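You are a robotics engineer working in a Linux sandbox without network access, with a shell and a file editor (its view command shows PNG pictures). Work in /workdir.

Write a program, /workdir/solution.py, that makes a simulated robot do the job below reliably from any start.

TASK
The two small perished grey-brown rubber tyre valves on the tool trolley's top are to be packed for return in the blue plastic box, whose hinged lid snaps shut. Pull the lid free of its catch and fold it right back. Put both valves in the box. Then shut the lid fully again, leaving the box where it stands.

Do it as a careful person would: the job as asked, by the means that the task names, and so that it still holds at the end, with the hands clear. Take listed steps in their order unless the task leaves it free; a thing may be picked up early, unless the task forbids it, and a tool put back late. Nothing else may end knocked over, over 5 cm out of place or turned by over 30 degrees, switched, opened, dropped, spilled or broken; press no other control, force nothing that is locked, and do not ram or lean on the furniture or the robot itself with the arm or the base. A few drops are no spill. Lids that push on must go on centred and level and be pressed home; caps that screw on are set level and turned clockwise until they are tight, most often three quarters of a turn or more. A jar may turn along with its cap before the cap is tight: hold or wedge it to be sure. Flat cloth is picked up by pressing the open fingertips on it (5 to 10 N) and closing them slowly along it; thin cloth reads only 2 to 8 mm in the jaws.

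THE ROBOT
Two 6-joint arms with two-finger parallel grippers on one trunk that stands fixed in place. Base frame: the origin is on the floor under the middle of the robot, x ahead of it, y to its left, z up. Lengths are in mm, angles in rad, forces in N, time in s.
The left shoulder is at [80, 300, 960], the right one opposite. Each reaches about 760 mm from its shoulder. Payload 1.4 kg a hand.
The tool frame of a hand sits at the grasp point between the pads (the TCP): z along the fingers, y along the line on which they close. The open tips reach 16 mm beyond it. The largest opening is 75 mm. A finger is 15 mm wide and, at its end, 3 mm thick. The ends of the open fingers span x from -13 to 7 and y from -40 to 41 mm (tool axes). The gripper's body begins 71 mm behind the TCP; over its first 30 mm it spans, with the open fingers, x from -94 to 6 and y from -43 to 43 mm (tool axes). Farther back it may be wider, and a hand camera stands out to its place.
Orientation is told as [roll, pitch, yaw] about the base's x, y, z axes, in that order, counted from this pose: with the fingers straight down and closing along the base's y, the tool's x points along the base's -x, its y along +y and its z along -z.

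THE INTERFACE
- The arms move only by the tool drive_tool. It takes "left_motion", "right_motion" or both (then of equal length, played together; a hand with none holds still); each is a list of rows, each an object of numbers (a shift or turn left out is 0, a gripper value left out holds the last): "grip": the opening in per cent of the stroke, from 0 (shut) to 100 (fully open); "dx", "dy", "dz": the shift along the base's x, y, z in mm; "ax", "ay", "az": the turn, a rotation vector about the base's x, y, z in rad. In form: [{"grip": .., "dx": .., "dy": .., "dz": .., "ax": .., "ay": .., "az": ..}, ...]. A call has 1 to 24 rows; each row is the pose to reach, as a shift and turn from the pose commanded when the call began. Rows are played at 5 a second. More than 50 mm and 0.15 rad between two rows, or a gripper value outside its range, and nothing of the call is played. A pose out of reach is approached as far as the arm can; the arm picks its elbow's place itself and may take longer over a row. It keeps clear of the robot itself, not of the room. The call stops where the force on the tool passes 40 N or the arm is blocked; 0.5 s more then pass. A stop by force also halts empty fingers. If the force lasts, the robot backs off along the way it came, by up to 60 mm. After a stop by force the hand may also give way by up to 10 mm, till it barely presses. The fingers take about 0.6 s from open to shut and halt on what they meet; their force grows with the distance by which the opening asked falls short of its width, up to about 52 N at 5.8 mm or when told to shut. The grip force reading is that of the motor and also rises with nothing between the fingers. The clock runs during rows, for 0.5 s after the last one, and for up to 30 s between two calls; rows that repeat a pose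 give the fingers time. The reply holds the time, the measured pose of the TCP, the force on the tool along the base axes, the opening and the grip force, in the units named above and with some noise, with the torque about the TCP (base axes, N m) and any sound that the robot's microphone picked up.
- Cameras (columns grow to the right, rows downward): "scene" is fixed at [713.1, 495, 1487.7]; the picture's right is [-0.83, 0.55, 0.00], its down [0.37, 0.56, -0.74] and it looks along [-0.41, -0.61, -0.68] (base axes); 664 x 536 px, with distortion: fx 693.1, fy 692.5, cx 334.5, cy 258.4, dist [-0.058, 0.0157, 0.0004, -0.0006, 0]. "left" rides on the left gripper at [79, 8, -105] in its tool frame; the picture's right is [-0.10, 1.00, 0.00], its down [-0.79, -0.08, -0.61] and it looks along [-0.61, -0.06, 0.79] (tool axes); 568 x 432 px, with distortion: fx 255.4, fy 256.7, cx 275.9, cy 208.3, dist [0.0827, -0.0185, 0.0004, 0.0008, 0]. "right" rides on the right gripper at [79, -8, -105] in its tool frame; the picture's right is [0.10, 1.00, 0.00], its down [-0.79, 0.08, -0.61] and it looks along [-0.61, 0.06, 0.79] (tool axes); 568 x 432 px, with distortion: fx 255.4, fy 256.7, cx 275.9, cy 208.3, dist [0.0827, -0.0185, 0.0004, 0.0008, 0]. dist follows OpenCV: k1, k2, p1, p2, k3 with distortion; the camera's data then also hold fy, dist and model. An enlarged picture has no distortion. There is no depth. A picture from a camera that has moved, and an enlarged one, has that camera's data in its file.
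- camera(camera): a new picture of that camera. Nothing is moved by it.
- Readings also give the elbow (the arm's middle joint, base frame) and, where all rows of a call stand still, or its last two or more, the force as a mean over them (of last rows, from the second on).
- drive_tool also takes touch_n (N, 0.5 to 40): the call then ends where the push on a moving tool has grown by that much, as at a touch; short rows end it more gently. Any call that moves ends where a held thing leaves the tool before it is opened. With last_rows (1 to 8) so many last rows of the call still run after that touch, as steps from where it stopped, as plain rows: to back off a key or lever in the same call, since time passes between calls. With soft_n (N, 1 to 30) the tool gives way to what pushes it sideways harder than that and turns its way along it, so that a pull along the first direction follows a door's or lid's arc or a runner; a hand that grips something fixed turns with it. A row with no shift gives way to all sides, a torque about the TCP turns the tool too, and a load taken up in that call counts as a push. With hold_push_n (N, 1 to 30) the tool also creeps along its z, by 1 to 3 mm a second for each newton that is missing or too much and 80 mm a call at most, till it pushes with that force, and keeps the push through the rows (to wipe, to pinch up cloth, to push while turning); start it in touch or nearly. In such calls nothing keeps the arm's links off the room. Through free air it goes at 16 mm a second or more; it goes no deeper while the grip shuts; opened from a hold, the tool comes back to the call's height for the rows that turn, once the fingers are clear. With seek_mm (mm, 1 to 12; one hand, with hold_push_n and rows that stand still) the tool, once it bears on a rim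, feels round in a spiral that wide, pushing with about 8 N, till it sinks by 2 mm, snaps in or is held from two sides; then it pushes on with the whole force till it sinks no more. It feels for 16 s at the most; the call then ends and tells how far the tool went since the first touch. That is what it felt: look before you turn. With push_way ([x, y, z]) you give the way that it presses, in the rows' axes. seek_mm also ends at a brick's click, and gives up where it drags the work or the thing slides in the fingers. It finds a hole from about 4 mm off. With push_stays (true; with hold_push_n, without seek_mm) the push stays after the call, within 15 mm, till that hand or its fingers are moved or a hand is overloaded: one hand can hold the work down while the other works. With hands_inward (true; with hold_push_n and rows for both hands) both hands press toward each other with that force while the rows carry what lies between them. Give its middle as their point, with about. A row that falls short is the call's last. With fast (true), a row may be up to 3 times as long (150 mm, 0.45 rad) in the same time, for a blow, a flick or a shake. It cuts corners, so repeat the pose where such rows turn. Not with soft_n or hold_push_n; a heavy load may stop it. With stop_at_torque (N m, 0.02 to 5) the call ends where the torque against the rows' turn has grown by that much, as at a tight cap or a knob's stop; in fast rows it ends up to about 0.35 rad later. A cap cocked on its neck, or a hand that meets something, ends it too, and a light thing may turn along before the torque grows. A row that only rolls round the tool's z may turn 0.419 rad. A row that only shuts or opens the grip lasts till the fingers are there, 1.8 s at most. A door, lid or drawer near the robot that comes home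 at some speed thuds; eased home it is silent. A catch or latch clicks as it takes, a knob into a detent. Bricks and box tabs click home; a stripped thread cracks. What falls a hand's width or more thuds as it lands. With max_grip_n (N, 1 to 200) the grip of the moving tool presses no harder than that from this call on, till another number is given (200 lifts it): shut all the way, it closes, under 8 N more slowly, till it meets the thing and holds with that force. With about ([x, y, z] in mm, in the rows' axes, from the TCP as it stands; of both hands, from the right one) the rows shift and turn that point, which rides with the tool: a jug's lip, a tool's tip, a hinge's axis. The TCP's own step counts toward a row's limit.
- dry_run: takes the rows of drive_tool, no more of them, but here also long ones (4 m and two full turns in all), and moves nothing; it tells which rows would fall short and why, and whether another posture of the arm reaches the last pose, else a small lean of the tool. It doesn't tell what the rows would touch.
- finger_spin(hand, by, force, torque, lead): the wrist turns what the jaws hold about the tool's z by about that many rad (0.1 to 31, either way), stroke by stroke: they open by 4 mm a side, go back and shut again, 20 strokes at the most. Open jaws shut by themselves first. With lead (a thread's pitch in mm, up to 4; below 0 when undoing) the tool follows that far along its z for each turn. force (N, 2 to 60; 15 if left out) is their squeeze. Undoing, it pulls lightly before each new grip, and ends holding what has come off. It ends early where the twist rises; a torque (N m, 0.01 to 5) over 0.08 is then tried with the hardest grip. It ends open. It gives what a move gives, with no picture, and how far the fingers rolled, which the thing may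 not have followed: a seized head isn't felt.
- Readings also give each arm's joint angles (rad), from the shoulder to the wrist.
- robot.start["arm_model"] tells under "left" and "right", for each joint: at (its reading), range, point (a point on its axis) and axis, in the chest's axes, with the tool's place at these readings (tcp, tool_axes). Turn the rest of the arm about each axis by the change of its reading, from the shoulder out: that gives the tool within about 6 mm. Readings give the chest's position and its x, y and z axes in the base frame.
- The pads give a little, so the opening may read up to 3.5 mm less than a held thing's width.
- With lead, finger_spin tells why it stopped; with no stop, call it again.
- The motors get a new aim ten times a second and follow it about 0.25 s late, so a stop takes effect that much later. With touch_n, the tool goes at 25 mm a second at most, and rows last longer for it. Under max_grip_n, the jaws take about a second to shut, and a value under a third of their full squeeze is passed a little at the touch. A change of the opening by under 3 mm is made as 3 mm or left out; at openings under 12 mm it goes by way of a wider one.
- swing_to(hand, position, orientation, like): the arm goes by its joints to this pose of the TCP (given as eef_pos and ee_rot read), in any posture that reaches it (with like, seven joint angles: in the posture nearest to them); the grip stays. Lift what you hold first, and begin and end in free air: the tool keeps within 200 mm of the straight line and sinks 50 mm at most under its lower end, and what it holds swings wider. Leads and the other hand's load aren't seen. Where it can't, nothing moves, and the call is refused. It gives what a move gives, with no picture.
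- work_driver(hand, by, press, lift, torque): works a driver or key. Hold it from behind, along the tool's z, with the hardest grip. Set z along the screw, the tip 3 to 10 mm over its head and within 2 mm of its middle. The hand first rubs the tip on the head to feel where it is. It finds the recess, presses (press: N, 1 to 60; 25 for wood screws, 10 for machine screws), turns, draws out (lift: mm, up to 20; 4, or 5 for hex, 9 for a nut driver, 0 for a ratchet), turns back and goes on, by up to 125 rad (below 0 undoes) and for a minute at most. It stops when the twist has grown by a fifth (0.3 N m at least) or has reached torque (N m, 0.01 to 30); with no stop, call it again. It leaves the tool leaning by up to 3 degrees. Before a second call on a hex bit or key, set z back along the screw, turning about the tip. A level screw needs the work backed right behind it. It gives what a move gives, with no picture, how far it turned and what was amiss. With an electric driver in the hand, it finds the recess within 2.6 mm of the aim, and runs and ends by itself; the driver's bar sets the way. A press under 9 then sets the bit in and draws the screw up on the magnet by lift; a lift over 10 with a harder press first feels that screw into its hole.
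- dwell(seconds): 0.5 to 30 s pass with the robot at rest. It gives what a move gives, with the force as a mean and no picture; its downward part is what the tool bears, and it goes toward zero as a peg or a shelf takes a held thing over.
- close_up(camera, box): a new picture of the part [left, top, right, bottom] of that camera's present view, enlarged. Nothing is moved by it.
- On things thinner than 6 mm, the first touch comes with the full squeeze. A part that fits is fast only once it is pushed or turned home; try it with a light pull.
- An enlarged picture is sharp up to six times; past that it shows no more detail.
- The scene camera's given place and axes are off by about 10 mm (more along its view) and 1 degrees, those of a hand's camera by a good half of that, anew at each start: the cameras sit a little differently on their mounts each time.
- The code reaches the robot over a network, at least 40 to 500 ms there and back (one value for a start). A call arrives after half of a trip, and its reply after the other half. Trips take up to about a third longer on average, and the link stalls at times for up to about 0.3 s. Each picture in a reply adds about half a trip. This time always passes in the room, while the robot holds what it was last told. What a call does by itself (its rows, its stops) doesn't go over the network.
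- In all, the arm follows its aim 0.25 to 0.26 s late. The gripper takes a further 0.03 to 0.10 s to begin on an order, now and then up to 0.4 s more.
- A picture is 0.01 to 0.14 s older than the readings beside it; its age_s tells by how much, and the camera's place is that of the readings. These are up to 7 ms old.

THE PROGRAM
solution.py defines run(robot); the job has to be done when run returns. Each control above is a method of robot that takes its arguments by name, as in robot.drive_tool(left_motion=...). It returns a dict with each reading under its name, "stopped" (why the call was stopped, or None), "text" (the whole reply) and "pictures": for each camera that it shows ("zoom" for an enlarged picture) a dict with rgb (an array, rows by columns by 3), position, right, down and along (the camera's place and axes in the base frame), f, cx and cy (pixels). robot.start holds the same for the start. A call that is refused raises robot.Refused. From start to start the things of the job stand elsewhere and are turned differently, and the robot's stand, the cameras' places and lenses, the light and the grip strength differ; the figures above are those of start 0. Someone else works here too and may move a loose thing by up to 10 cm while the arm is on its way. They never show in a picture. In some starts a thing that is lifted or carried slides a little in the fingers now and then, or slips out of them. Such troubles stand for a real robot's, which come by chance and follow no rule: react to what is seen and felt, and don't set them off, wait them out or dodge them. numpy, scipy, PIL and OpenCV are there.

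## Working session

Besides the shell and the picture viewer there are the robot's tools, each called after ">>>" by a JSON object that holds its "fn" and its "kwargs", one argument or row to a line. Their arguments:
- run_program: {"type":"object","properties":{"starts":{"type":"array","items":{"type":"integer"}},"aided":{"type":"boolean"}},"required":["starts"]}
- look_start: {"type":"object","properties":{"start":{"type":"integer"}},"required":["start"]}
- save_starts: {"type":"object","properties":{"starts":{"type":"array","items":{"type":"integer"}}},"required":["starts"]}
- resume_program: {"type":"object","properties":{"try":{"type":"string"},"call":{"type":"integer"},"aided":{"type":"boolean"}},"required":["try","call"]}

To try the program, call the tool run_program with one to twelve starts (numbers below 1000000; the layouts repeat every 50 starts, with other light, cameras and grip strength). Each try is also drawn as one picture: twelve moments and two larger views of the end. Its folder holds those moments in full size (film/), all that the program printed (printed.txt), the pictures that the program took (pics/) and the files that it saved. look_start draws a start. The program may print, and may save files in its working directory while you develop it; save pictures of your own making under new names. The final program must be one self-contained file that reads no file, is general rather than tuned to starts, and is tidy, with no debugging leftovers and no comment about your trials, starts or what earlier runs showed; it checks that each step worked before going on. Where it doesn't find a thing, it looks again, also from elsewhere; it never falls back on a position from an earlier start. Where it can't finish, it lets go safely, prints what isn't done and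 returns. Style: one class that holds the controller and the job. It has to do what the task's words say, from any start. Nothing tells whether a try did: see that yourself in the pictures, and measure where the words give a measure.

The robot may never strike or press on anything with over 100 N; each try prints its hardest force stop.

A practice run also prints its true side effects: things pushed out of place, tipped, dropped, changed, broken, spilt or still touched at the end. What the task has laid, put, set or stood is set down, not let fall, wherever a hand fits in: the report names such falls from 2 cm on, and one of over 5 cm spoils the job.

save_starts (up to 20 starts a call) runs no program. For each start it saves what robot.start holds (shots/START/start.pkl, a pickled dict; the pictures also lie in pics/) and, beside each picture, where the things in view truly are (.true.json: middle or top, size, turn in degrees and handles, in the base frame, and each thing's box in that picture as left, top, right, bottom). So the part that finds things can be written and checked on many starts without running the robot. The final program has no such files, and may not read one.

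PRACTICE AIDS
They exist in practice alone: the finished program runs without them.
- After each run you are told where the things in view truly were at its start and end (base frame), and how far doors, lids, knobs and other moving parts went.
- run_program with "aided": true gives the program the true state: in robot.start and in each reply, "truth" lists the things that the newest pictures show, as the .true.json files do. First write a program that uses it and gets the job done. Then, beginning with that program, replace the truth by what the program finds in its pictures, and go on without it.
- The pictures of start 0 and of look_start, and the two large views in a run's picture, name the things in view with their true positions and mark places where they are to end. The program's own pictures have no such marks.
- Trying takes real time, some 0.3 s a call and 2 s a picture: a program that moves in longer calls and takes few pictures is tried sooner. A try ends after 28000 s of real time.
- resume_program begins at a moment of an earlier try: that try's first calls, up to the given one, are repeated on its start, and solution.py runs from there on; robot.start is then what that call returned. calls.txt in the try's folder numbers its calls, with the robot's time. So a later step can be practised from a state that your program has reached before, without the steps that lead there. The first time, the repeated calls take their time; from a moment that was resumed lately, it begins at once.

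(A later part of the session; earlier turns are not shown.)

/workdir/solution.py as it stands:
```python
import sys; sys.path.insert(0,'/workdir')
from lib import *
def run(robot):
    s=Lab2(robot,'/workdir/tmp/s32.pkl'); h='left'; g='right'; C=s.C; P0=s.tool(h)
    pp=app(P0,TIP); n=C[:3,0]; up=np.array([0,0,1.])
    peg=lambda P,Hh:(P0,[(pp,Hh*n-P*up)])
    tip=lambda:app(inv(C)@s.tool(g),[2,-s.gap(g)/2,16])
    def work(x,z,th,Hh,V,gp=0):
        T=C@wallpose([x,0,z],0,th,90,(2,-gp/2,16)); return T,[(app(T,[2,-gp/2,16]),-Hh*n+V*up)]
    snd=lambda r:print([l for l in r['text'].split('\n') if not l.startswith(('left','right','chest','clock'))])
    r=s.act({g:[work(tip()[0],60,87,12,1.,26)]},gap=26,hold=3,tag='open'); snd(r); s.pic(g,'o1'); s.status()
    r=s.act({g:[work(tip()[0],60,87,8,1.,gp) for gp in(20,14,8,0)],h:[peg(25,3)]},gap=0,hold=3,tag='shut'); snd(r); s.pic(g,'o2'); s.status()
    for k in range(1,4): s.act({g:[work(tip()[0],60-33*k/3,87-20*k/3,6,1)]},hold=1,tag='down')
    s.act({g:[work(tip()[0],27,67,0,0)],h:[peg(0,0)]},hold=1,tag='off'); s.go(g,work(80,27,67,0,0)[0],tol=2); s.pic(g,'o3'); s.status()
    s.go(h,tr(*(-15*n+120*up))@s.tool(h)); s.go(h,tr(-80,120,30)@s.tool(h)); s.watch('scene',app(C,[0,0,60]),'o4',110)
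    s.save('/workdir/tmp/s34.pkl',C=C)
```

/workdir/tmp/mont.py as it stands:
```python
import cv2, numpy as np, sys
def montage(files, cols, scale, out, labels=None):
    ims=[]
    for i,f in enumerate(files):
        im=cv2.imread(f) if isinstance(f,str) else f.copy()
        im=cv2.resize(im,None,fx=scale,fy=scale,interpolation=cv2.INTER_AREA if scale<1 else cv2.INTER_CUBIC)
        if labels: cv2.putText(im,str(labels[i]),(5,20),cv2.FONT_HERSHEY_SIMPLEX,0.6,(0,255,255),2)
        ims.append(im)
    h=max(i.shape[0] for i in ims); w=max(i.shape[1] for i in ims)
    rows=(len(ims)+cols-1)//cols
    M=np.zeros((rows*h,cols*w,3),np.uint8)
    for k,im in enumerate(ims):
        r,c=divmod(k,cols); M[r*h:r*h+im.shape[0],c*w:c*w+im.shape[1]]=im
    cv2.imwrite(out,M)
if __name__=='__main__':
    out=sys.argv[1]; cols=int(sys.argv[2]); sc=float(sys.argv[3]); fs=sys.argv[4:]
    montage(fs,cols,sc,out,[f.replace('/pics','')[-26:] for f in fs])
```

>>> {"fn": "resume_program", "kwargs": {
  "try": "runs/032_start25",
  "call": 56,
  "aided": true
}}

```text
start 25: the program ran to its end; ended at 86 s after 16 calls; force stops 0; side effects: none; picture: runs/034_start25/film.png
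truly, at the start (base frame, mm): lunch box lid middle [460.0, 167.0, 837.0], turned to -0.0 degrees (shut 0.0, open 105.0); perished snap-in valve middle [473.0, -100.0, 779.0], turned -133.0 degrees; perished snap-in valve middle [473.0, -149.0, 779.0], turned -172.0 degrees; leak finder bottle middle [470.0, -245.0, 865.0], turned -110.0 degrees; lunch box middle [461.0, 170.0, 791.0], turned -20.0 degrees; sockets drawer middle [438.0, 45.0, 676.0], slid to 0.0 (shut 0.0, open 349.0); fire hose nozzle middle [620.0, -465.0, 975.0], turned -90.0 degrees; paste brush middle [593.0, -73.0, 778.0], turned -98.0 degrees; spanners drawer middle [438.0, 45.0, 601.0], slid to 0.0 (shut 0.0, open 349.0); long tyre lever middle [690.0, 45.0, 777.0], turned -88.0 degrees
truly, at the end (base frame, mm): lunch box lid middle [445.0, 187.0, 840.0], turned to 2.6 degrees (shut 0.0, open 105.0); perished snap-in valve middle [473.0, -100.0, 779.0], turned -133.0 degrees; lunch box middle [446.0, 188.0, 792.0], turned -18.0 degrees; sockets drawer middle [438.0, 45.0, 676.0], slid to 0.0 (shut 0.0, open 349.0); spanners drawer middle [438.0, 45.0, 601.0], slid to 0.0 (shut 0.0, open 349.0); paste brush middle [593.0, -73.0, 778.0], turned -98.0 degrees; long tyre lever middle [690.0, 45.0, 777.0], turned -88.0 degrees; valves drawer middle [431.0, 45.0, 510.0], slid to 0.0 (shut 0.0, open 349.0); fitting trolley middle [523.0, 45.0, 395.0], turned -90.0 degrees; leak finder bottle middle [470.0, -245.0, 865.0], turned -110.0 degrees; found parts drawer middle [712.0, 624.0, 1081.0], slid to 0.0 (shut 0.0, open 120.0); green air seal drawer middle [712.0, 624.0, 1147.0], slid to -0.0 (shut 0.0, open 120.0)
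truly, parts that move: lunch box lid turns from 0 (shut) to 105 (open) degrees: -0 at the start, -0 to 5.9 on the way, 2.6 at the end; sockets drawer slides from 0 (shut) to 349 (open) mm: 0 at the start, 0 to 0 on the way, 0 at the end; spanners drawer slides from 0 (shut) to 349 (open) mm: 0 at the start, 0 to 0 on the way, 0 at the end; valves drawer slides from 0 (shut) to 349 (open) mm: 0 at the start, 0 to 0 on the way, 0 at the end; found parts drawer slides from 0 (shut) to 120 (open) mm: 0 at the start, 0 to 0 on the way, 0 at the end; green air seal drawer slides from 0 (shut) to 120 (open) mm: -0 at the start, -0 to -0 on the way, -0 at the end
  [1] open r off [ 3.7 -2.   3.4] [ 0.4 -0.5 -0.8] F [1.4, -7.9, -5.1] gap 26.0 0.1
[]
      BOX [([467.0, 176.0, 806.0], -18.0, 12)] LID [(5.9, [[449.0, 119.0, 864.0]])]
  [3] shut r off [-9.5  6.2  4.4] [ 0.4 -0.6  2.5] F [-7.2, -8.0, 3.3] gap 0.0 43.3
  [3] shut l off [-6.2  6.9 -0.5] [1.3 1.3 1.4] F [2.6, 4.4, 24.1] gap 0.0 38.6
[]
      BOX [([447.0, 185.0, 806.0], -15.0, 14)] LID [(2.4, [[431.0, 127.0, 858.0]])]
  [5] down r off [-8.1  1.6  7.2] [ 1.2 -0.3  2.6] F [-1.4, -5.3, -3.4] gap 0.0 43.7
  [6] down r off [-5.7  1.3  2.6] [ 0.7 -0.   1.8] F [-3.9, -7.3, -3.5] gap 0.0 43.1
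  [7] down r off [3.3 0.9 5.9] [ 0.6 -1.1 -0.2] F [-2.1, -5.8, -2.9] gap 0.0 43.2
  [8] off r off [-0.4 -2.2  0.8] [-0.2 -0.1  0.2] F [-3.7, -2.2, 2.3] gap 0.0 43.4
  [8] off l off [-0.9  4.7  4.7] [0.5 0.4 0.8] F [-7.4, 1.8, 3.6] gap 0.0 38.7
      BOX [([446.0, 190.0, 792.0], -18.0, 0)] LID [(2.6, [[425.0, 121.0, 827.0]])]
      BOX [([446.0, 188.0, 792.0], -18.0, 0)] LID [(2.6, [[424.0, 120.0, 827.0]])]
```

```bash
cd /workdir && F=$(ls -d runs/* | tail -1); python tmp/mont.py tmp/m0.png 4 0.65 $(ls -tr $F/o*.png)
```

```text
(no output)
```

View /workdir/tmp/m0.png

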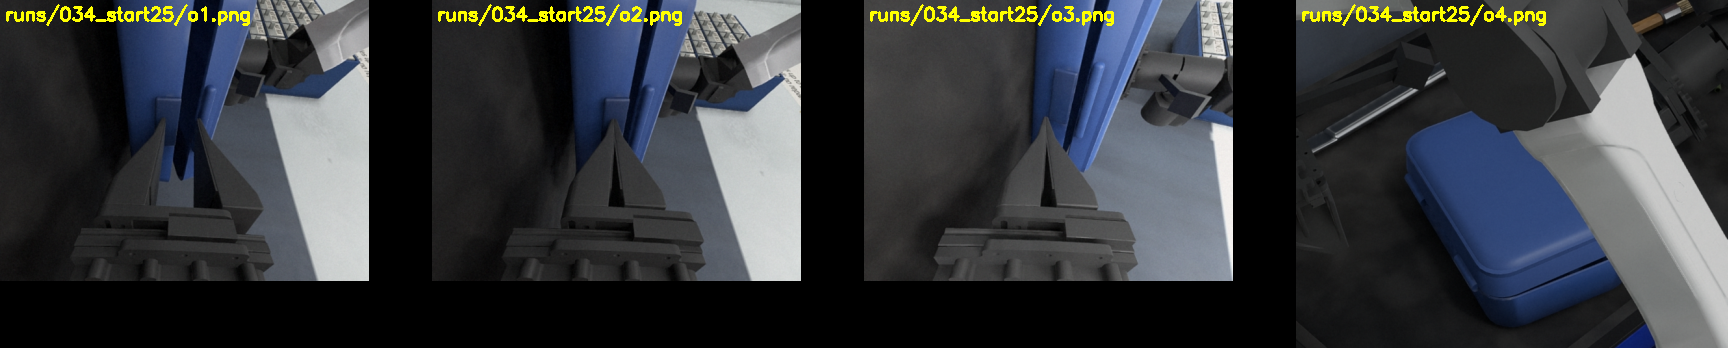

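```bash
cd /workdir && ls && wc -l kit.py vis.py lib.py solution.py && cat kit.py && cat vis.py
```

```text
__pycache__
kit.py
lib.py
pics
plan_test.py
runs
shots
solution.py
start0
tmp
vis.py
  102 kit.py
   91 vis.py
  234 lib.py
   16 solution.py
  443 total
"""development helpers"""
import numpy as np, cv2, pickle, json
from scipy.spatial.transform import Rotation as Rot
R0=np.diag([-1.,1.,-1.])
def rpy2R(rpy): return Rot.from_euler('xyz',rpy).as_matrix()@R0
def R2rpy(R): return Rot.from_matrix(R@R0).as_euler('xyz')
def rv(v): return Rot.from_rotvec(v).as_matrix()
def unit(v):
    v=np.asarray(v,float); return v/np.linalg.norm(v)
class Arm:
    def __init__(s,m,chest=(0,0,960.)):
        s.idx=[0,1,3,4,5,6]
        s.at=np.array(m['at'])[s.idx]; s.rng=np.array(m['range'])[s.idx]
        s.pt=np.array(m['point'])[s.idx]+np.array(chest); s.ax=np.array([unit(m['axis'][i]) for i in s.idx])
        s.tcp=np.array(m['tcp'])+np.array(chest); U,_,V=np.linalg.svd(np.array(m['tool_axes']).T); s.R=U@V
    def fk(s,q,full=False):
        R=np.eye(3); t=np.zeros(3); P=[];A=[]
        for i in range(6):
            P.append(R@s.pt[i]+t); A.append(R@s.ax[i])
            Ri=cv2.Rodrigues(s.ax[i]*(q[i]-s.at[i]))[0]
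            t=R@(s.pt[i]-Ri@s.pt[i])+t; R=R@Ri
        p=R@s.tcp+t
        if full: return p,R@s.R,np.array(P),np.array(A)
        return p,R@s.R
    def ik(s,p,R,q0=None,it=60,margin=0.0):
        q=(s.at if q0 is None else np.array(q0)).copy()
        lo,hi=s.rng[:,0]+margin,s.rng[:,1]-margin
        for k in range(it):
            pp,RR,P,A=s.fk(q,True)
            e=np.r_[p-pp,200*cv2.Rodrigues(R@RR.T)[0].ravel()]
            if np.linalg.norm(e)<0.2: break
            J=np.vstack([np.cross(A,pp-P).T,200*A.T])
            dq=np.linalg.solve(J.T@J+100*np.eye(6),J.T@e)
            m=np.abs(dq).max()
            if m>0.4: dq*=0.4/m
            q=np.clip(q+dq,lo,hi)
        return q,np.linalg.norm(e)
class Dev:
    def __init__(s,robot,verbose=True):
        s.r=robot; s.last=dict(robot.start); s.v=verbose; s.n=0; s.log=[]
        s.cmd={h:s.pose(h) for h in('left','right')}
        s.truth=robot.start.get('truth')
    def pose(s,h): return np.array(s.last[h+'_eef_pos'],float),rpy2R(s.last[h+'_ee_rot'])
    def take(s,rep,tag=''):
        s.last.update(rep); s.n+=1
        if rep.get('truth'): s.truth=rep['truth']
        s.log.append({**{k:v for k,v in rep.items() if k!='pictures'},'cmd':dict(s.cmd)}); pickle.dump(s.log,open('log.pkl','wb'))
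        return rep
    def show(s,h,tag=''):
        L=s.last; c=s.cmd[h]; p,R=s.pose(h)
        print(f"[{s.n}] {tag} t={L['clock']} {h} pos {p} err {np.round(p-c[0],1)} roterr {np.round(np.degrees(Rot.from_matrix(R@c[1].T).as_rotvec()),1)} F {L[h+'_wrist_force']} T {L[h+'_torque']} gap {L[h+'_finger_gap']} gf {L[h+'_gripper_force']} stop {L.get('stopped')}")
    def rows(s,h,p,R,step=40,rstep=0.13,n=None):
        p0,R0_=s.cmd[h]; d=np.array(p,float)-p0; w=Rot.from_matrix(R@R0_.T).as_rotvec()
        if n is None: n=max(1,int(np.ceil(max(np.linalg.norm(d)/step,np.linalg.norm(w)/rstep))))
        return [(p0+d*k/n,rv(w*k/n)@R0_) for k in range(1,n+1)]
    def play(s,paths,grip=None,tag='',**kw):
        n=max(len(p) for p in paths.values())
        for a in range(0,n,24):
            args={}
            for h,path in paths.items():
                path=(path+[path[-1]]*n)[:n][a:a+24]; p0,R0_=s.cmd[h]; rows=[]
                for p,R in path:
                    d=p-p0; w=Rot.from_matrix(R@R0_.T).as_rotvec()
                    row=dict(dx=float(d[0]),dy=float(d[1]),dz=float(d[2]),ax=float(w[0]),ay=float(w[1]),az=float(w[2]))
                    if grip is not None: row['grip']=float(grip)
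                    rows.append(row)
                args[h+'_motion']=rows; s.cmd[h]=path[-1]
            rep=s.take(s.r.drive_tool(**args,**kw))
            for h in paths:
                if s.v: s.show(h,tag)
            extra=[l for l in rep['text'].split('\n') if not l.startswith(('left_','right_','left joints','right joints','chest','clock'))]
            if extra and s.v: print('    ',extra)
            if rep['stopped']:
                for h in paths: s.cmd[h]=s.pose(h)
                break
        return rep
    def move(s,h,p=None,R=None,grip=None,step=40,rstep=0.13,hold=0,tag='',**kw):
        p=s.cmd[h][0] if p is None else np.array(p,float); R=s.cmd[h][1] if R is None else R
        path=s.rows(h,p,R,step,rstep); path+= [path[-1]]*hold
        return s.play({h:path},grip,tag,**kw)
    def pic(s,cam,name=None,box=None):
        rep=s.r.camera(camera=cam) if box is None else s.r.close_up(camera=cam,box=[int(b) for b in box])
        s.take(rep); P=rep['pictures']; P=P.get('zoom') or P[cam]
        if name:
            cv2.imwrite(name+'.png',P['rgb'][...,::-1])
            pickle.dump((P,{k:v for k,v in s.last.items() if k!='pictures'}),open(name+'.pkl','wb'))
        return P
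    def thing(s,name):
        T=s.truth['things'] if isinstance(s.truth,dict) else s.truth
        return [t for t in T if t['name']==name]
def project(P,X):
    X=np.atleast_2d(X)-P['position']; M=np.array([P['right'],P['down'],P['along']]); c=X@M.T
    x,y=c[:,0]/c[:,2],c[:,1]/c[:,2]
    if P.get('dist') is not None:
        k1,k2,p1,p2,k3=P['dist']; r=x*x+y*y; g=1+k1*r+k2*r*r+k3*r**3
        x,y=x*g+2*p1*x*y+p2*(r+2*x*x),y*g+p1*(r+2*y*y)+2*p2*x*y
    return np.c_[P['f']*x+P['cx'],P.get('fy',P['f'])*y+P['cy']]
def frame(z,x):
    z=unit(z); x=unit(np.array(x,float)-z*np.dot(x,z)); return np.c_[x,np.cross(z,x),z]
def status(d):
    for t in d.thing('lunch box')+d.thing('lunch box lid'):
        print('      ',t['name'],t['centre'],{k:t[k] for k in('yaw','tilt','now','handles') if k in t})
from kit import *
from scipy.optimize import least_squares
from scipy import ndimage as ndi
def ringp(a,b,r,z,n=6):
    t=np.concatenate([np.linspace(0,np.pi/2,n)+k*np.pi/2 for k in range(4)])
    sx=np.repeat([1,-1,-1,1],n); sy=np.repeat([1,1,-1,-1],n)
    return np.c_[sx*(a-r)+r*np.cos(t),sy*(b-r)+r*np.sin(t),np.full(4*n,z)]
def bar(x,z,r,y0,y1,n=10):
    t=np.arange(n)*2*np.pi/n
    return np.vstack([np.c_[x+r*np.cos(t),np.full(n,y),z+r*np.sin(t)] for y in(y0,y1)])
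def cub(x0,x1,y,z0,z1): return np.array([[a,b,c] for a in(x0,x1) for b in(-y,y) for c in(z0,z1)],float)
SH=dict(a=69,r=26,d0=9,d1=6,z1=3,dl=2.4,zl=67,dl2=4.5,zl2=70,dm=10,zm=74,dt=25,zt=77,tx=72.3,ty=35,hx=-71,hr=3.5,hy0=38,hy1=76,px=73,pz0=23,py=24.5)
def parts(s=SH):
    a,r=s['a'],s['r']
    body=np.vstack([ringp(a-d,105-d,max(r-d,4),z) for d,z in[(s['d0'],0),(s['d1'],s['z1']),(0,43),(0,44.5),(s['dl'],s['zl']),(s['dl2'],s['zl2']),(s['dm'],s['zm']),(s['dt'],s['zt'])]])
    tab=np.vstack([bar(s['tx'],50,3.5,-s['ty']+1,s['ty']-1),cub(62,s['tx'],s['ty'],47,53)])
    return [body,tab,bar(s['hx'],44,s['hr'],s['hy0'],s['hy1']),bar(s['hx'],44,s['hr'],-s['hy0'],-s['hy1']),cub(60,s['px'],s['py'],s['pz0'],42)]
def sdist(pts,polys):
    D=[]
    for v in polys:
        h=v[cv2.convexHull(v.astype(np.float32),returnPoints=False).ravel()]
        e=np.roll(h,-1,0)-h; n=np.c_[e[:,1],-e[:,0]]; n/=np.linalg.norm(n,axis=1)[:,None]+1e-12
        D.append((pts@n.T-(h*n).sum(1)).max(1))
    return np.min(D,0)
def K(P): return np.array([[P['f'],0,P['cx']],[0,P.get('fy',P['f']),P['cy']],[0,0,1.]])
def undist(P,uv):
    d=P.get('dist'); return cv2.undistortPoints(np.asarray(uv,float).reshape(-1,1,2),K(P),None if d is None else np.array(d,float))[:,0]
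def camR(P):
    U,_,V=np.linalg.svd(np.c_[P['right'],P['down'],P['along']]); return U@V
def norm_proj(P,X):
    c=(X-P['position'])@camR(P); return c[:,:2]/np.maximum(c[:,2:],5)
def blue(rgb):
    f=cv2.GaussianBlur(rgb.astype(np.float32),(0,0),0.7); bl=f[...,2]-f[...,0]
    m=(bl>22)&(f[...,1]>0.3*f[...,2])&((f[...,2]>1.55*f[...,0])|((f[...,2]>200)&(bl>40)))
    return cv2.morphologyEx(m.astype(np.uint8),cv2.MORPH_OPEN,np.ones((3,3))),bl
def fingers(gap):
    out=[]
    for s in(1,-1):
        g=gap/2
        out.append(np.array([[7,s*g,16],[7,s*(g+3),16],[-4,s*g,16],[-4,s*(g+3),16],[7,s*g,-58],[7,s*(g+30),-58],[-80,s*g,-58],[-80,s*(g+30),-58]],float))
    out.append(cub(-94,9,60,-90,-56))
    return out
def hand_mask(P,p,R,gap,grow):
    m=np.zeros(P['rgb'].shape[:2],np.uint8)
    for f in fingers(gap):
        u=project(P,f@R.T+p); cv2.fillConvexPoly(m,cv2.convexHull(np.clip(u,-3000,3000).astype(np.int32)),1)
    return cv2.dilate(m,np.ones((2*grow+1,2*grow+1),np.uint8))
def contour(P,pred,hide=None,every=2):
    m,bl=blue(P['rgb']); n,l,st,_=cv2.connectedComponentsWithStats(m)
    keep=np.zeros(n,bool)
    for i in range(1,n): keep[i]=st[i,4]>30 and (pred[l==i].mean()>0.4)
    m=ndi.binary_fill_holes(cv2.morphologyEx(keep[l].astype(np.uint8),cv2.MORPH_CLOSE,np.ones((5,5))))
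    out=[]
    for c in cv2.findContours(m.astype(np.uint8),0,1)[0]:
        if len(c)<30: continue
        c=c[:,0].astype(float)
        cs=ndi.gaussian_filter1d(c,1.5,axis=0,mode='wrap'); t=np.roll(cs,-1,0)-np.roll(cs,1,0); nn=np.c_[t[:,1],-t[:,0]]; nn/=np.linalg.norm(nn,axis=1)[:,None]+1e-9
        k=np.arange(-3,3.01,0.25); S=cs[:,None]+nn[:,None]*k[None,:,None]
        v=ndi.map_coordinates(bl,[S[...,1],S[...,0]],order=1,mode='nearest'); g=np.abs(np.gradient(v,axis=1))**3
        o=(g*k).sum(1)/(g.sum(1)+1e-9); p=cs+nn*o[:,None]
        ok=(c[:,0]>3)&(c[:,1]>3)&(c[:,0]<m.shape[1]-4)&(c[:,1]<m.shape[0]-4)
        if hide is not None: ok&=hide[c[:,1].astype(int),c[:,0].astype(int)]==0
        out.append(p[ok][::every])
    return np.vstack(out) if out else np.zeros((0,2))
def pred_mask(P,c,R):
    m=np.zeros(P['rgb'].shape[:2],np.uint8)
    u=norm_proj(P,parts()[0]@R.T+c)*P['f']+[P['cx'],P['cy']]
    cv2.fillConvexPoly(m,cv2.convexHull(np.clip(u,-3000,3000).astype(np.int32)),1); return m
def numjac(res,h): return lambda x:np.array([(res(x+h*e)-res(x-h*e))/(2*h) for e in np.eye(len(x))]).T
def fit_box(P,c,R,hide=None,sig=(15,15,15,3,3,3)):
    pts=contour(P,pred_mask(P,c,R),hide); q=undist(P,pts)*P['f']; PT=parts()
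    pose=lambda x:(c+x[:3],rv(np.radians(x[3:]))@R)
    def res(x):
        cc,RR=pose(x); return sdist(q,[norm_proj(P,p@RR.T+cc)*P['f'] for p in PT])
    x=np.zeros(6)
    for fs in(8,2,0.6):
        f=lambda x:np.r_[res(x),x/np.array(sig)*fs*2]
        x=least_squares(f,x,jac=numjac(f,0.02),loss='cauchy',f_scale=fs,max_nfev=15).x
    r=res(x)
    return pose(x)+(pts,r)
def overlay(P,c,R,pts=None,k=1.0,s=SH,extra=()):
    im=cv2.resize(P['rgb'][...,::-1],None,fx=k,fy=k,interpolation=cv2.INTER_CUBIC)
    dr=lambda u,col,cl=True:cv2.polylines(im,[np.round(np.clip((u+.5)*k*16-8,-1e5,1e5)).astype(np.int32)],cl,col,1,cv2.LINE_AA,4)
    for p in parts(s):
        X=p@R.T+c; i=cv2.convexHull(norm_proj(P,X).astype(np.float32),returnPoints=False).ravel(); X=X[i]
        X=np.vstack([X[j]+(X[(j+1)%len(X)]-X[j])*t for j in range(len(X)) for t in np.arange(0,1,.125)])
        dr(project(P,X),(0,255,255))
    for X in extra: dr(project(P,X),(0,255,0),False)
    if pts is not None:
        for u in pts: cv2.circle(im,tuple(np.round((u+.5)*k-.5).astype(int).tolist()),0,(0,0,255),-1)
    return im
```

```bash
cd /workdir && cat lib.py && cat solution.py
```

```text
"""experiment library"""
import numpy as np, cv2, pickle
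from scipy import ndimage as ndi
from scipy.optimize import least_squares
from scipy.spatial.transform import Rotation as Rot
import vis
from vis import *
vis.SH.update(a=69.4,r=27.1,d0=9.8,d1=6.3,z1=3.6,dl=2.7,zl=67.1,dl2=4.3,zl2=68.2,dm=9.4,zm=72.1,dt=25.1,zt=73.8,tx=71.8,ty=34.5,hx=-70.3,hr=4,hy0=38.4,hy1=77.8,px=71.9,pz0=22.3,py=23.9)
np.set_printoptions(precision=2,suppress=True,linewidth=200)
rad=np.radians
def H(R=np.eye(3),p=(0,0,0)):
    T=np.eye(4); T[:3,:3]=R; T[:3,3]=p; return T
def tr(x=0,y=0,z=0): return H(p=(x,y,z))
def rx(a): return H(rv([rad(a),0,0]))
def ry(a): return H(rv([0,rad(a),0]))
def rz(a): return H(rv([0,0,rad(a)]))
inv=np.linalg.inv
def app(T,X): return np.asarray(X,float)@T[:3,:3].T+T[:3,3]
def logR(R): return Rot.from_matrix(R).as_rotvec()
def twist(A,B): return np.r_[B[:3,3]-A[:3,3],logR(B[:3,:3]@A[:3,:3].T)]
DOWN=H(R0)
TIP=np.array([7.,0,16.])
BAND=np.array([3,12,10,4,5,3])*1e-3
class Lab:
    def __init__(s,robot):
        s.r=robot; s.last=dict(robot.start); s.truth=robot.start.get('truth'); s.n=0; s.log=[]
        m=robot.start.get('arm_model') or pickle.load(open('/workdir/shots/25/start.pkl','rb'))['arm_model']
        s.arm={h:Arm(m[h]) for h in('left','right')}
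        s.dirn={h:np.zeros(6) for h in s.arm}; s.off={h:np.zeros(3) for h in s.arm}
        s.aim={h:s.tool(h) for h in s.arm}; s.v=True; s.box={}; s.cams={}
    def tool(s,h): return H(rpy2R(s.last[h+'_ee_rot']),s.last[h+'_eef_pos'])
    def q(s,h): return np.array(s.last[h+'_joint angles'])[[0,1,3,4,5,6]]
    def gap(s,h): return s.last[h+'_finger_gap']
    def fk(s,h,q): p,R=s.arm[h].fk(q); return H(R,p)
    def ik(s,h,T,q0=None): return s.arm[h].ik(T[:3,3],T[:3,:3],s.q(h) if q0 is None else q0)
    def jac(s,h):
        p,R,P,A=s.arm[h].fk(s.q(h),True); return np.vstack([np.cross(A,p-P).T,A.T])
    def take(s,rep):
        s.last.update(rep); s.n+=1
        if rep.get('truth'): s.truth=rep['truth']
        return rep
    def show(s,h,tag=''):
        L=s.last; e=twist(s.aim[h],s.tool(h))
        print(f"[{s.n}] {tag} t={L['clock']} {h[0]} pos {L[h+'_eef_pos']} err {np.round(e[:3],1)} rot {np.round(np.degrees(e[3:]),1)} F {L[h+'_wrist_force']} T {L[h+'_torque']} gap {L[h+'_finger_gap']} gf {L[h+'_gripper_force']} stop {L.get('stopped')}")
    def drive(s,tw,gap=None,tag=None,**kw):
        """tw: {hand: list of twists from the present aim}"""
        n=max(len(t) for t in tw.values()); done={h:np.zeros(6) for h in tw}
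        for a in range(0,n,24):
            args={}; q0={h:s.q(h) for h in tw}
            for h,t in tw.items():
                t=(list(t)+[t[-1]]*n)[:n][a:a+24]; rows=[]
                for e in t:
                    d=np.r_[e[:3]-done[h][:3],logR(rv(e[3:])@rv(done[h][3:]).T)]
                    row=dict(zip(('dx','dy','dz','ax','ay','az'),map(float,d)))
                    g=gap.get(h) if isinstance(gap,dict) else gap
                    if g is not None: row['grip']=float(np.clip(g/0.75,0,100))
                    rows.append(row)
                args[h+'_motion']=rows; done[h]=t[-1]
                s.aim[h]=H(rv(d[3:])@s.aim[h][:3,:3],s.aim[h][:3,3]+d[:3])
            rep=s.take(s.r.drive_tool(**args,**kw))
            extra=[l for l in rep['text'].split('\n') if not l.startswith(('left_','right_','left joints','right joints','chest','clock'))]
            extra=[e[:170] for e in extra if not e.startswith('stops so far')]
            if extra: print('    !!',extra)
            for h in tw:
                dq=s.q(h)-q0[h]; s.dirn[h]=np.where(abs(dq)>0.0015,np.sign(dq),s.dirn[h])
                if tag is not None: s.show(h,tag)
                s.log.append((h,s.q(h),s.aim[h],s.tool(h),s.last[h+'_wrist_force'],s.last[h+'_torque'])); pickle.dump(s.log,open('log.pkl','wb'))
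            if rep['stopped'] or 'out of reach' in rep['text']:
                for h in tw: s.aim[h]=s.tool(h)
                break
        return rep
    def shift(s,h,d=(0,0,0),w=(0,0,0),gap=None,step=40,rstep=0.13,hold=0,tag=None,**kw):
        e=np.r_[d,w].astype(float); n=max(1,int(np.ceil(max(np.linalg.norm(e[:3])/step,np.linalg.norm(e[3:])/rstep))))
        return s.drive({h:[e*min(k,n)/n for k in range(1,n+1+hold)]},gap,tag,**kw)
    def line(s,h,T,**kw):
        e=twist(s.tool(h),T); return s.shift(h,e[:3],e[3:],**kw)
    def joint(s,h,T,gap=None,tag=None):
        q0=s.q(h); q1,err=s.ik(h,T)
        if err>1: print('ik err',err,q1)
        T0=s.fk(h,q0); Ts=[s.fk(h,q0+(q1-q0)*k/60) for k in range(61)]; path=[]; last=T0
        for k in range(1,61):
            e=twist(last,Ts[min(k+1,60)])
            if k==60 or np.linalg.norm(e[:3])>42 or np.linalg.norm(e[3:])>0.135: path.append(twist(T0,Ts[k])); last=Ts[k]
        return s.drive({h:path},gap,tag)
    def settle(s,h,T,tol=1.0,tries=6):
        for k in range(tries):
            e=twist(s.tool(h),T)
            if np.linalg.norm(e[:3])<tol and np.linalg.norm(e[3:])<0.02: break
            J=s.jac(h); dq=np.linalg.solve(J,e); big=abs(dq)*np.maximum(np.linalg.norm(J[:3],axis=0),60)>0.4*tol
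            dq=np.where(big,dq+np.sign(dq)*BAND*np.where(np.sign(dq)==s.dirn[h],0.1,0.8),0)
            t=J@dq
            r=s.shift(h,t[:3],t[3:],step=12)
            if 'out of reach' in r['text'] or r['stopped']: break
        e=twist(s.tool(h),T)
        if s.v: print('   settle',k,e[:3],np.degrees(e[3:]))
    def pic(s,cam,name=None,box=None):
        rep=s.r.camera(camera=cam) if box is None else s.r.close_up(camera=cam,box=[int(b) for b in box])
        s.take(rep); P=rep['pictures']; P=dict(P.get('zoom') or P[cam])
        if name:
            cv2.imwrite(name+'.png',P['rgb'][...,::-1])
            pickle.dump((P,{k:v for k,v in s.last.items() if k!='pictures'}),open(name+'.pkl','wb'))
        P['position']=np.array(P['position'],float)
        if cam in s.off: P['position']=P['position']+s.tool(cam)[:3,:3]@s.off[cam]
        return P
    def thing(s,name): return [t for t in s.truth if t['name']==name and 'centre' in t]
    def status(s,pic=None):
        if pic: s.pic(*pic)
        b=s.thing('lunch box'); l=s.thing('lunch box lid')
        print('      BOX',[(t['centre'],t['yaw'],t['tilt']) for t in b],'LID',[(t['now'],t['handles']) for t in l])
    def true_box(s):
        t=s.thing('lunch box')[0]; l=s.thing('lunch box lid')[0]; f=np.array(t['centre'])-l['pivot']
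        return tr(*t['centre'][:2],770)@rz(np.degrees(np.arctan2(f[1],f[0])))
    def watch(s,cam,X,name,w=60):
        P=s.cams.get(cam)
        if P is None: P=s.cams[cam]=s.pic(cam)
        u=project(P,X)[0]; s.status((cam,name,[u[0]-w,u[1]-w*.76,u[0]+w,u[1]+w*.76]))
    def calib(s,h,name=None):
        s.off[h]=np.zeros(3); P=s.pic(h,name,[170,120,390,290]); s.off[h]=tip_offset(P,s.tool(h),s.gap(h)); print('calib',h,s.off[h].tolist())
    def see(s,h,B,name=None,flat=False):
        P=s.pic(h,name); T=s.tool(h)
        hide=hand_mask(P,T[:3,3],T[:3,:3],s.gap(h),7)
        c,R,pts,r=fit_box(P,B[:3,3],B[:3,:3],hide,*([(15,15,.02,.01,.01,3)] if flat else [])); B=H(R,c)
        if name: cv2.imwrite(name+'_o.png',overlay(P,c,R,pts,2))
        g=s.gap(h)/2; rel=inv(B)@T
        if s.v: print('   see',name,'res %.2f n %d'%(np.median(abs(r)),len(r)),'box',c,np.degrees(Rot.from_matrix(R).as_euler('xyz')),'tips',app(rel,TIP+[0,g,0]),app(rel,TIP-[0,g,0]),'z',rel[:3,2])
        s.box[h]=B
        return B
def tip_offset(P,T,gap):
    f=cv2.GaussianBlur(P['rgb'].astype(np.float32),(0,0),1.0); bl=f[...,2]-f[...,0]; U=[];X=[]
    dark=(bl<(np.percentile(bl,3)+np.percentile(bl,85))/2).astype(np.uint8)
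    thin=dark&~cv2.morphologyEx(dark,cv2.MORPH_OPEN,cv2.getStructuringElement(cv2.MORPH_ELLIPSE,(31,31)))
    thin=cv2.morphologyEx(thin,cv2.MORPH_OPEN,np.ones((4,4),np.uint8))
    n,l,st,cen=cv2.connectedComponentsWithStats(thin)
    for sg in(1,-1):
        x=app(T,TIP+[0,sg*(gap/2+1.5),0]); u=project(P,x)[0]
        d=np.linalg.norm(cen-u-[0,20],axis=1)+1e3*(st[:,4]<150); d[0]=1e4; k=np.argmin(d)
        yy,xx=np.nonzero(l==k); top=yy<=yy.min()+2
        U.append([xx[top].mean(),yy.min()-0.5]); X.append(x)
    U=np.array(U);X=np.array(X)
    res=lambda o:(project(P,X-T[:3,:3]@o)-U).ravel()
    r=least_squares(res,np.zeros(3)); print('tip res',r.fun,U.ravel())
    return r.x
def grip_pose(mid,th,roll,yaw=0):
    """tool pose in the box frame: point between the tips' corners at mid, lean th toward the wall, roll about the front axis"""
    return tr(*mid)@rz(yaw)@rx(roll)@ry(th)@DOWN@tr(*-TIP)
KP=np.array([80,80,80,10,10,10.])
def loaded(s,h,q,f,at,m=(0,0,0)):
    """pose to command so that the hand at joints q exerts force f at point at, and moment m (N m)"""
    p,R,P,A=s.arm[h].fk(q,True); tau=np.cross(A,np.array(at)-P)@np.array(f)/1000+A@np.array(m)
    return s.fk(h,q+tau/KP),q+tau/KP
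def strut(a,z,th,roll,d=0,sy=-1):
    """tool pose, tip on the base wall at angle a round the front corner"""
    n=np.array([np.cos(rad(a)),sy*np.sin(rad(a)),0]); p=np.array([42.3,sy*77.9,z])+n*(25.5+d)
    return tr(*p)@rz(sy*a)@ry(th)@rz(roll)@DOWN@tr(-2,0,-16)
def brace(y,z,th,roll,d=0,yaw=0):
    return tr(67+d,y,z)@rz(yaw)@ry(th)@rz(roll)@DOWN@tr(-2,0,-16)
def wallpose(p,az,th,roll,tip=TIP):
    return tr(*p)@rz(az)@ry(th)@rz(roll)@DOWN@tr(*-np.array(tip,float))
def press(s,h,T,forces):
    """joint-space feed-forward: pose to command so that the hand at T exerts forces [(point,force),..]"""
    q,err=s.ik(h,T); p,R,P,A=s.arm[h].fk(q,True)
    tau=sum(np.cross(A,np.array(at)-P)@np.array(f)/1000 for at,f in forces)
    qc=q+tau/KP
    if err>1 or (qc<s.arm[h].rng[:,0]).any() or (qc>s.arm[h].rng[:,1]).any(): print('   press: limit',h,err,qc)
    return s.fk(h,qc)
def steps(A,B,n):
    e=twist(A,B); return [e*k/n for k in range(1,n+1)]
class Load:
    """keeps a virtual command per hand and moves it by pose + force feed-forward"""
    def __init__(s,lab,hands): s.s=lab; s.L={h:lab.tool(h) for h in hands}; s.want={}
    def go(s,stages,gap=None,tag='',hold=1,**kw):
        tw={}
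        for h in stages[0]:
            Ts=[press(s.s,h,*st[h]) for st in stages]; tw[h]=[twist(s.L[h],T) for T in Ts]; tw[h]+=[tw[h][-1]]*hold; s.L[h]=Ts[-1]; s.want[h]=stages[-1][h][0]
        r=s.s.drive(tw,gap,**kw)
        for h in tw:
            e=twist(s.want[h],s.s.tool(h)); L=s.s.last
            print('  ',tag,h[0],'off',e[:3],np.degrees(e[3:]),'F',L[h+'_wrist_force'],'gap',L[h+'_finger_gap'],L[h+'_gripper_force'])
        return r
LAG=np.array([3,13,10,5,6,4])*1e-3
def blend(A,B,t):
    e=twist(A,B); return H(rv(e[3:]*t)@A[:3,:3],A[:3,3]+e[:3]*t)
class Lab2(Lab):
    def __init__(s,robot,state=None):
        super().__init__(robot); s.lag={h:np.array([-LAG,LAG]) for h in s.arm}; s.tau={h:np.zeros(6) for h in s.arm}
        if state: s.__dict__.update(pickle.load(open(state,'rb')))
    def save(s,name,**kw):
        s.__dict__.update(kw); pickle.dump({k:s.__dict__[k] for k in('lag','tau','aim','off','box',*kw)},open(name,'wb'))
    def qm(s,h,T=None):
        q=s.q(h); T=s.tool(h) if T is None else T
        for k in range(3):
            p,R,P,A=s.arm[h].fk(q,True); q=q+np.linalg.solve(np.vstack([np.cross(A,p-P).T,A.T]),twist(H(R,p),T))
        return q
    def torque(s,h,q,forces):
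        p,R,P,A=s.arm[h].fk(q,True)
        return sum((np.cross(A,np.array(at)-P)@np.array(f)/1000 for at,f in forces),np.zeros(6))
    def follow(s,plan,gap=None,hold=0,free=True,tag=None,**kw):
        """plan: {hand: [(joints, torques)]}"""
        tw={}; side={}; q0={}
        for h,rows in plan.items():
            q=q0[h]=s.qm(h); off=np.clip(s.qm(h,s.aim[h])-q-s.tau[h]/KP,*s.lag[h]); out=[]; sd=np.full(6,-1); last=s.aim[h]
            reach=np.maximum(np.linalg.norm(s.jac(h)[:3],axis=0),60)
            for qd,tau in rows:
                go=abs(qd-q)*reach>0.35; sd=np.where(go,qd>q,sd); off=np.where(go,np.where(qd>q,s.lag[h][1],s.lag[h][0]),off); q=np.where(go,qd,q)
                T=s.fk(h,q+off+tau/KP); e=twist(last,T); n=int(np.ceil(max(np.linalg.norm(e[:3])/48,np.linalg.norm(e[3:])/.145,1e-6)))
                out+=[twist(s.aim[h],blend(last,T,k/n)) for k in range(1,n+1)]; last=T
            tw[h]=out+[out[-1]]*hold; side[h]=sd; s.tau[h]=tau
        r=s.drive(tw,gap,**kw)
        for h,rows in plan.items():
            if r['stopped'] or 'out of reach' in r['text']: s.tau[h]=np.zeros(6); continue
            e=rows[-1][0]-s.qm(h)
            if free:
                for j in range(6):
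                    k=side[h][j]
                    if k>=0: s.lag[h][k,j]=np.clip(s.lag[h][k,j]+0.8*e[j],*sorted((2*k-1)*LAG[j]*np.array([0,2.5])))
            if tag is not None:
                e=twist(s.fk(h,rows[-1][0]),s.tool(h)); L=s.last
                print('  [%d]'%s.n,tag,h[0],'off',e[:3].round(1),np.degrees(e[3:]).round(1),'F',L[h+'_wrist_force'],'gap',L[h+'_finger_gap'],L[h+'_gripper_force'])
        return r
    def rows(s,h,stages):
        q=s.q(h); out=[]
        for T,forces in stages:
            q,err=s.ik(h,T,q)
            if err>1: print('   ik error',h,err,q)
            out.append((q,s.torque(h,q,forces)))
        return out
    def act(s,stages,**kw): return s.follow({h:s.rows(h,st) for h,st in stages.items()},free=False,**kw)
    def go(s,h,T,step=35,tol=None,tries=4,**kw):
        A=s.tool(h); e=twist(A,T); n=int(np.ceil(max(np.linalg.norm(e[:3])/step,np.linalg.norm(e[3:])/.11,1e-6)))
        r=s.follow({h:s.rows(h,[(blend(A,T,k/n),[]) for k in range(1,n+1)])},**kw)
        for k in range(tries if tol else 0):
            if r['stopped'] or np.linalg.norm(twist(s.tool(h),T)[:3])<tol: break
            r=s.follow({h:s.rows(h,[(T,[])])},hold=1,tag=kw.get('tag'))
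        return r
import sys; sys.path.insert(0,'/workdir')
from lib import *
def run(robot):
    s=Lab2(robot,'/workdir/tmp/s32.pkl'); h='left'; g='right'; C=s.C; P0=s.tool(h)
    pp=app(P0,TIP); n=C[:3,0]; up=np.array([0,0,1.])
    peg=lambda P,Hh:(P0,[(pp,Hh*n-P*up)])
    tip=lambda:app(inv(C)@s.tool(g),[2,-s.gap(g)/2,16])
    def work(x,z,th,Hh,V,gp=0):
        T=C@wallpose([x,0,z],0,th,90,(2,-gp/2,16)); return T,[(app(T,[2,-gp/2,16]),-Hh*n+V*up)]
    snd=lambda r:print([l for l in r['text'].split('\n') if not l.startswith(('left','right','chest','clock'))])
    r=s.act({g:[work(tip()[0],60,87,12,1.,26)]},gap=26,hold=3,tag='open'); snd(r); s.pic(g,'o1'); s.status()
    r=s.act({g:[work(tip()[0],60,87,8,1.,gp) for gp in(20,14,8,0)],h:[peg(25,3)]},gap=0,hold=3,tag='shut'); snd(r); s.pic(g,'o2'); s.status()
    for k in range(1,4): s.act({g:[work(tip()[0],60-33*k/3,87-20*k/3,6,1)]},hold=1,tag='down')
    s.act({g:[work(tip()[0],27,67,0,0)],h:[peg(0,0)]},hold=1,tag='off'); s.go(g,work(80,27,67,0,0)[0],tol=2); s.pic(g,'o3'); s.status()
    s.go(h,tr(*(-15*n+120*up))@s.tool(h)); s.go(h,tr(-80,120,30)@s.tool(h)); s.watch('scene',app(C,[0,0,60]),'o4',110)
    s.save('/workdir/tmp/s34.pkl',C=C)
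```

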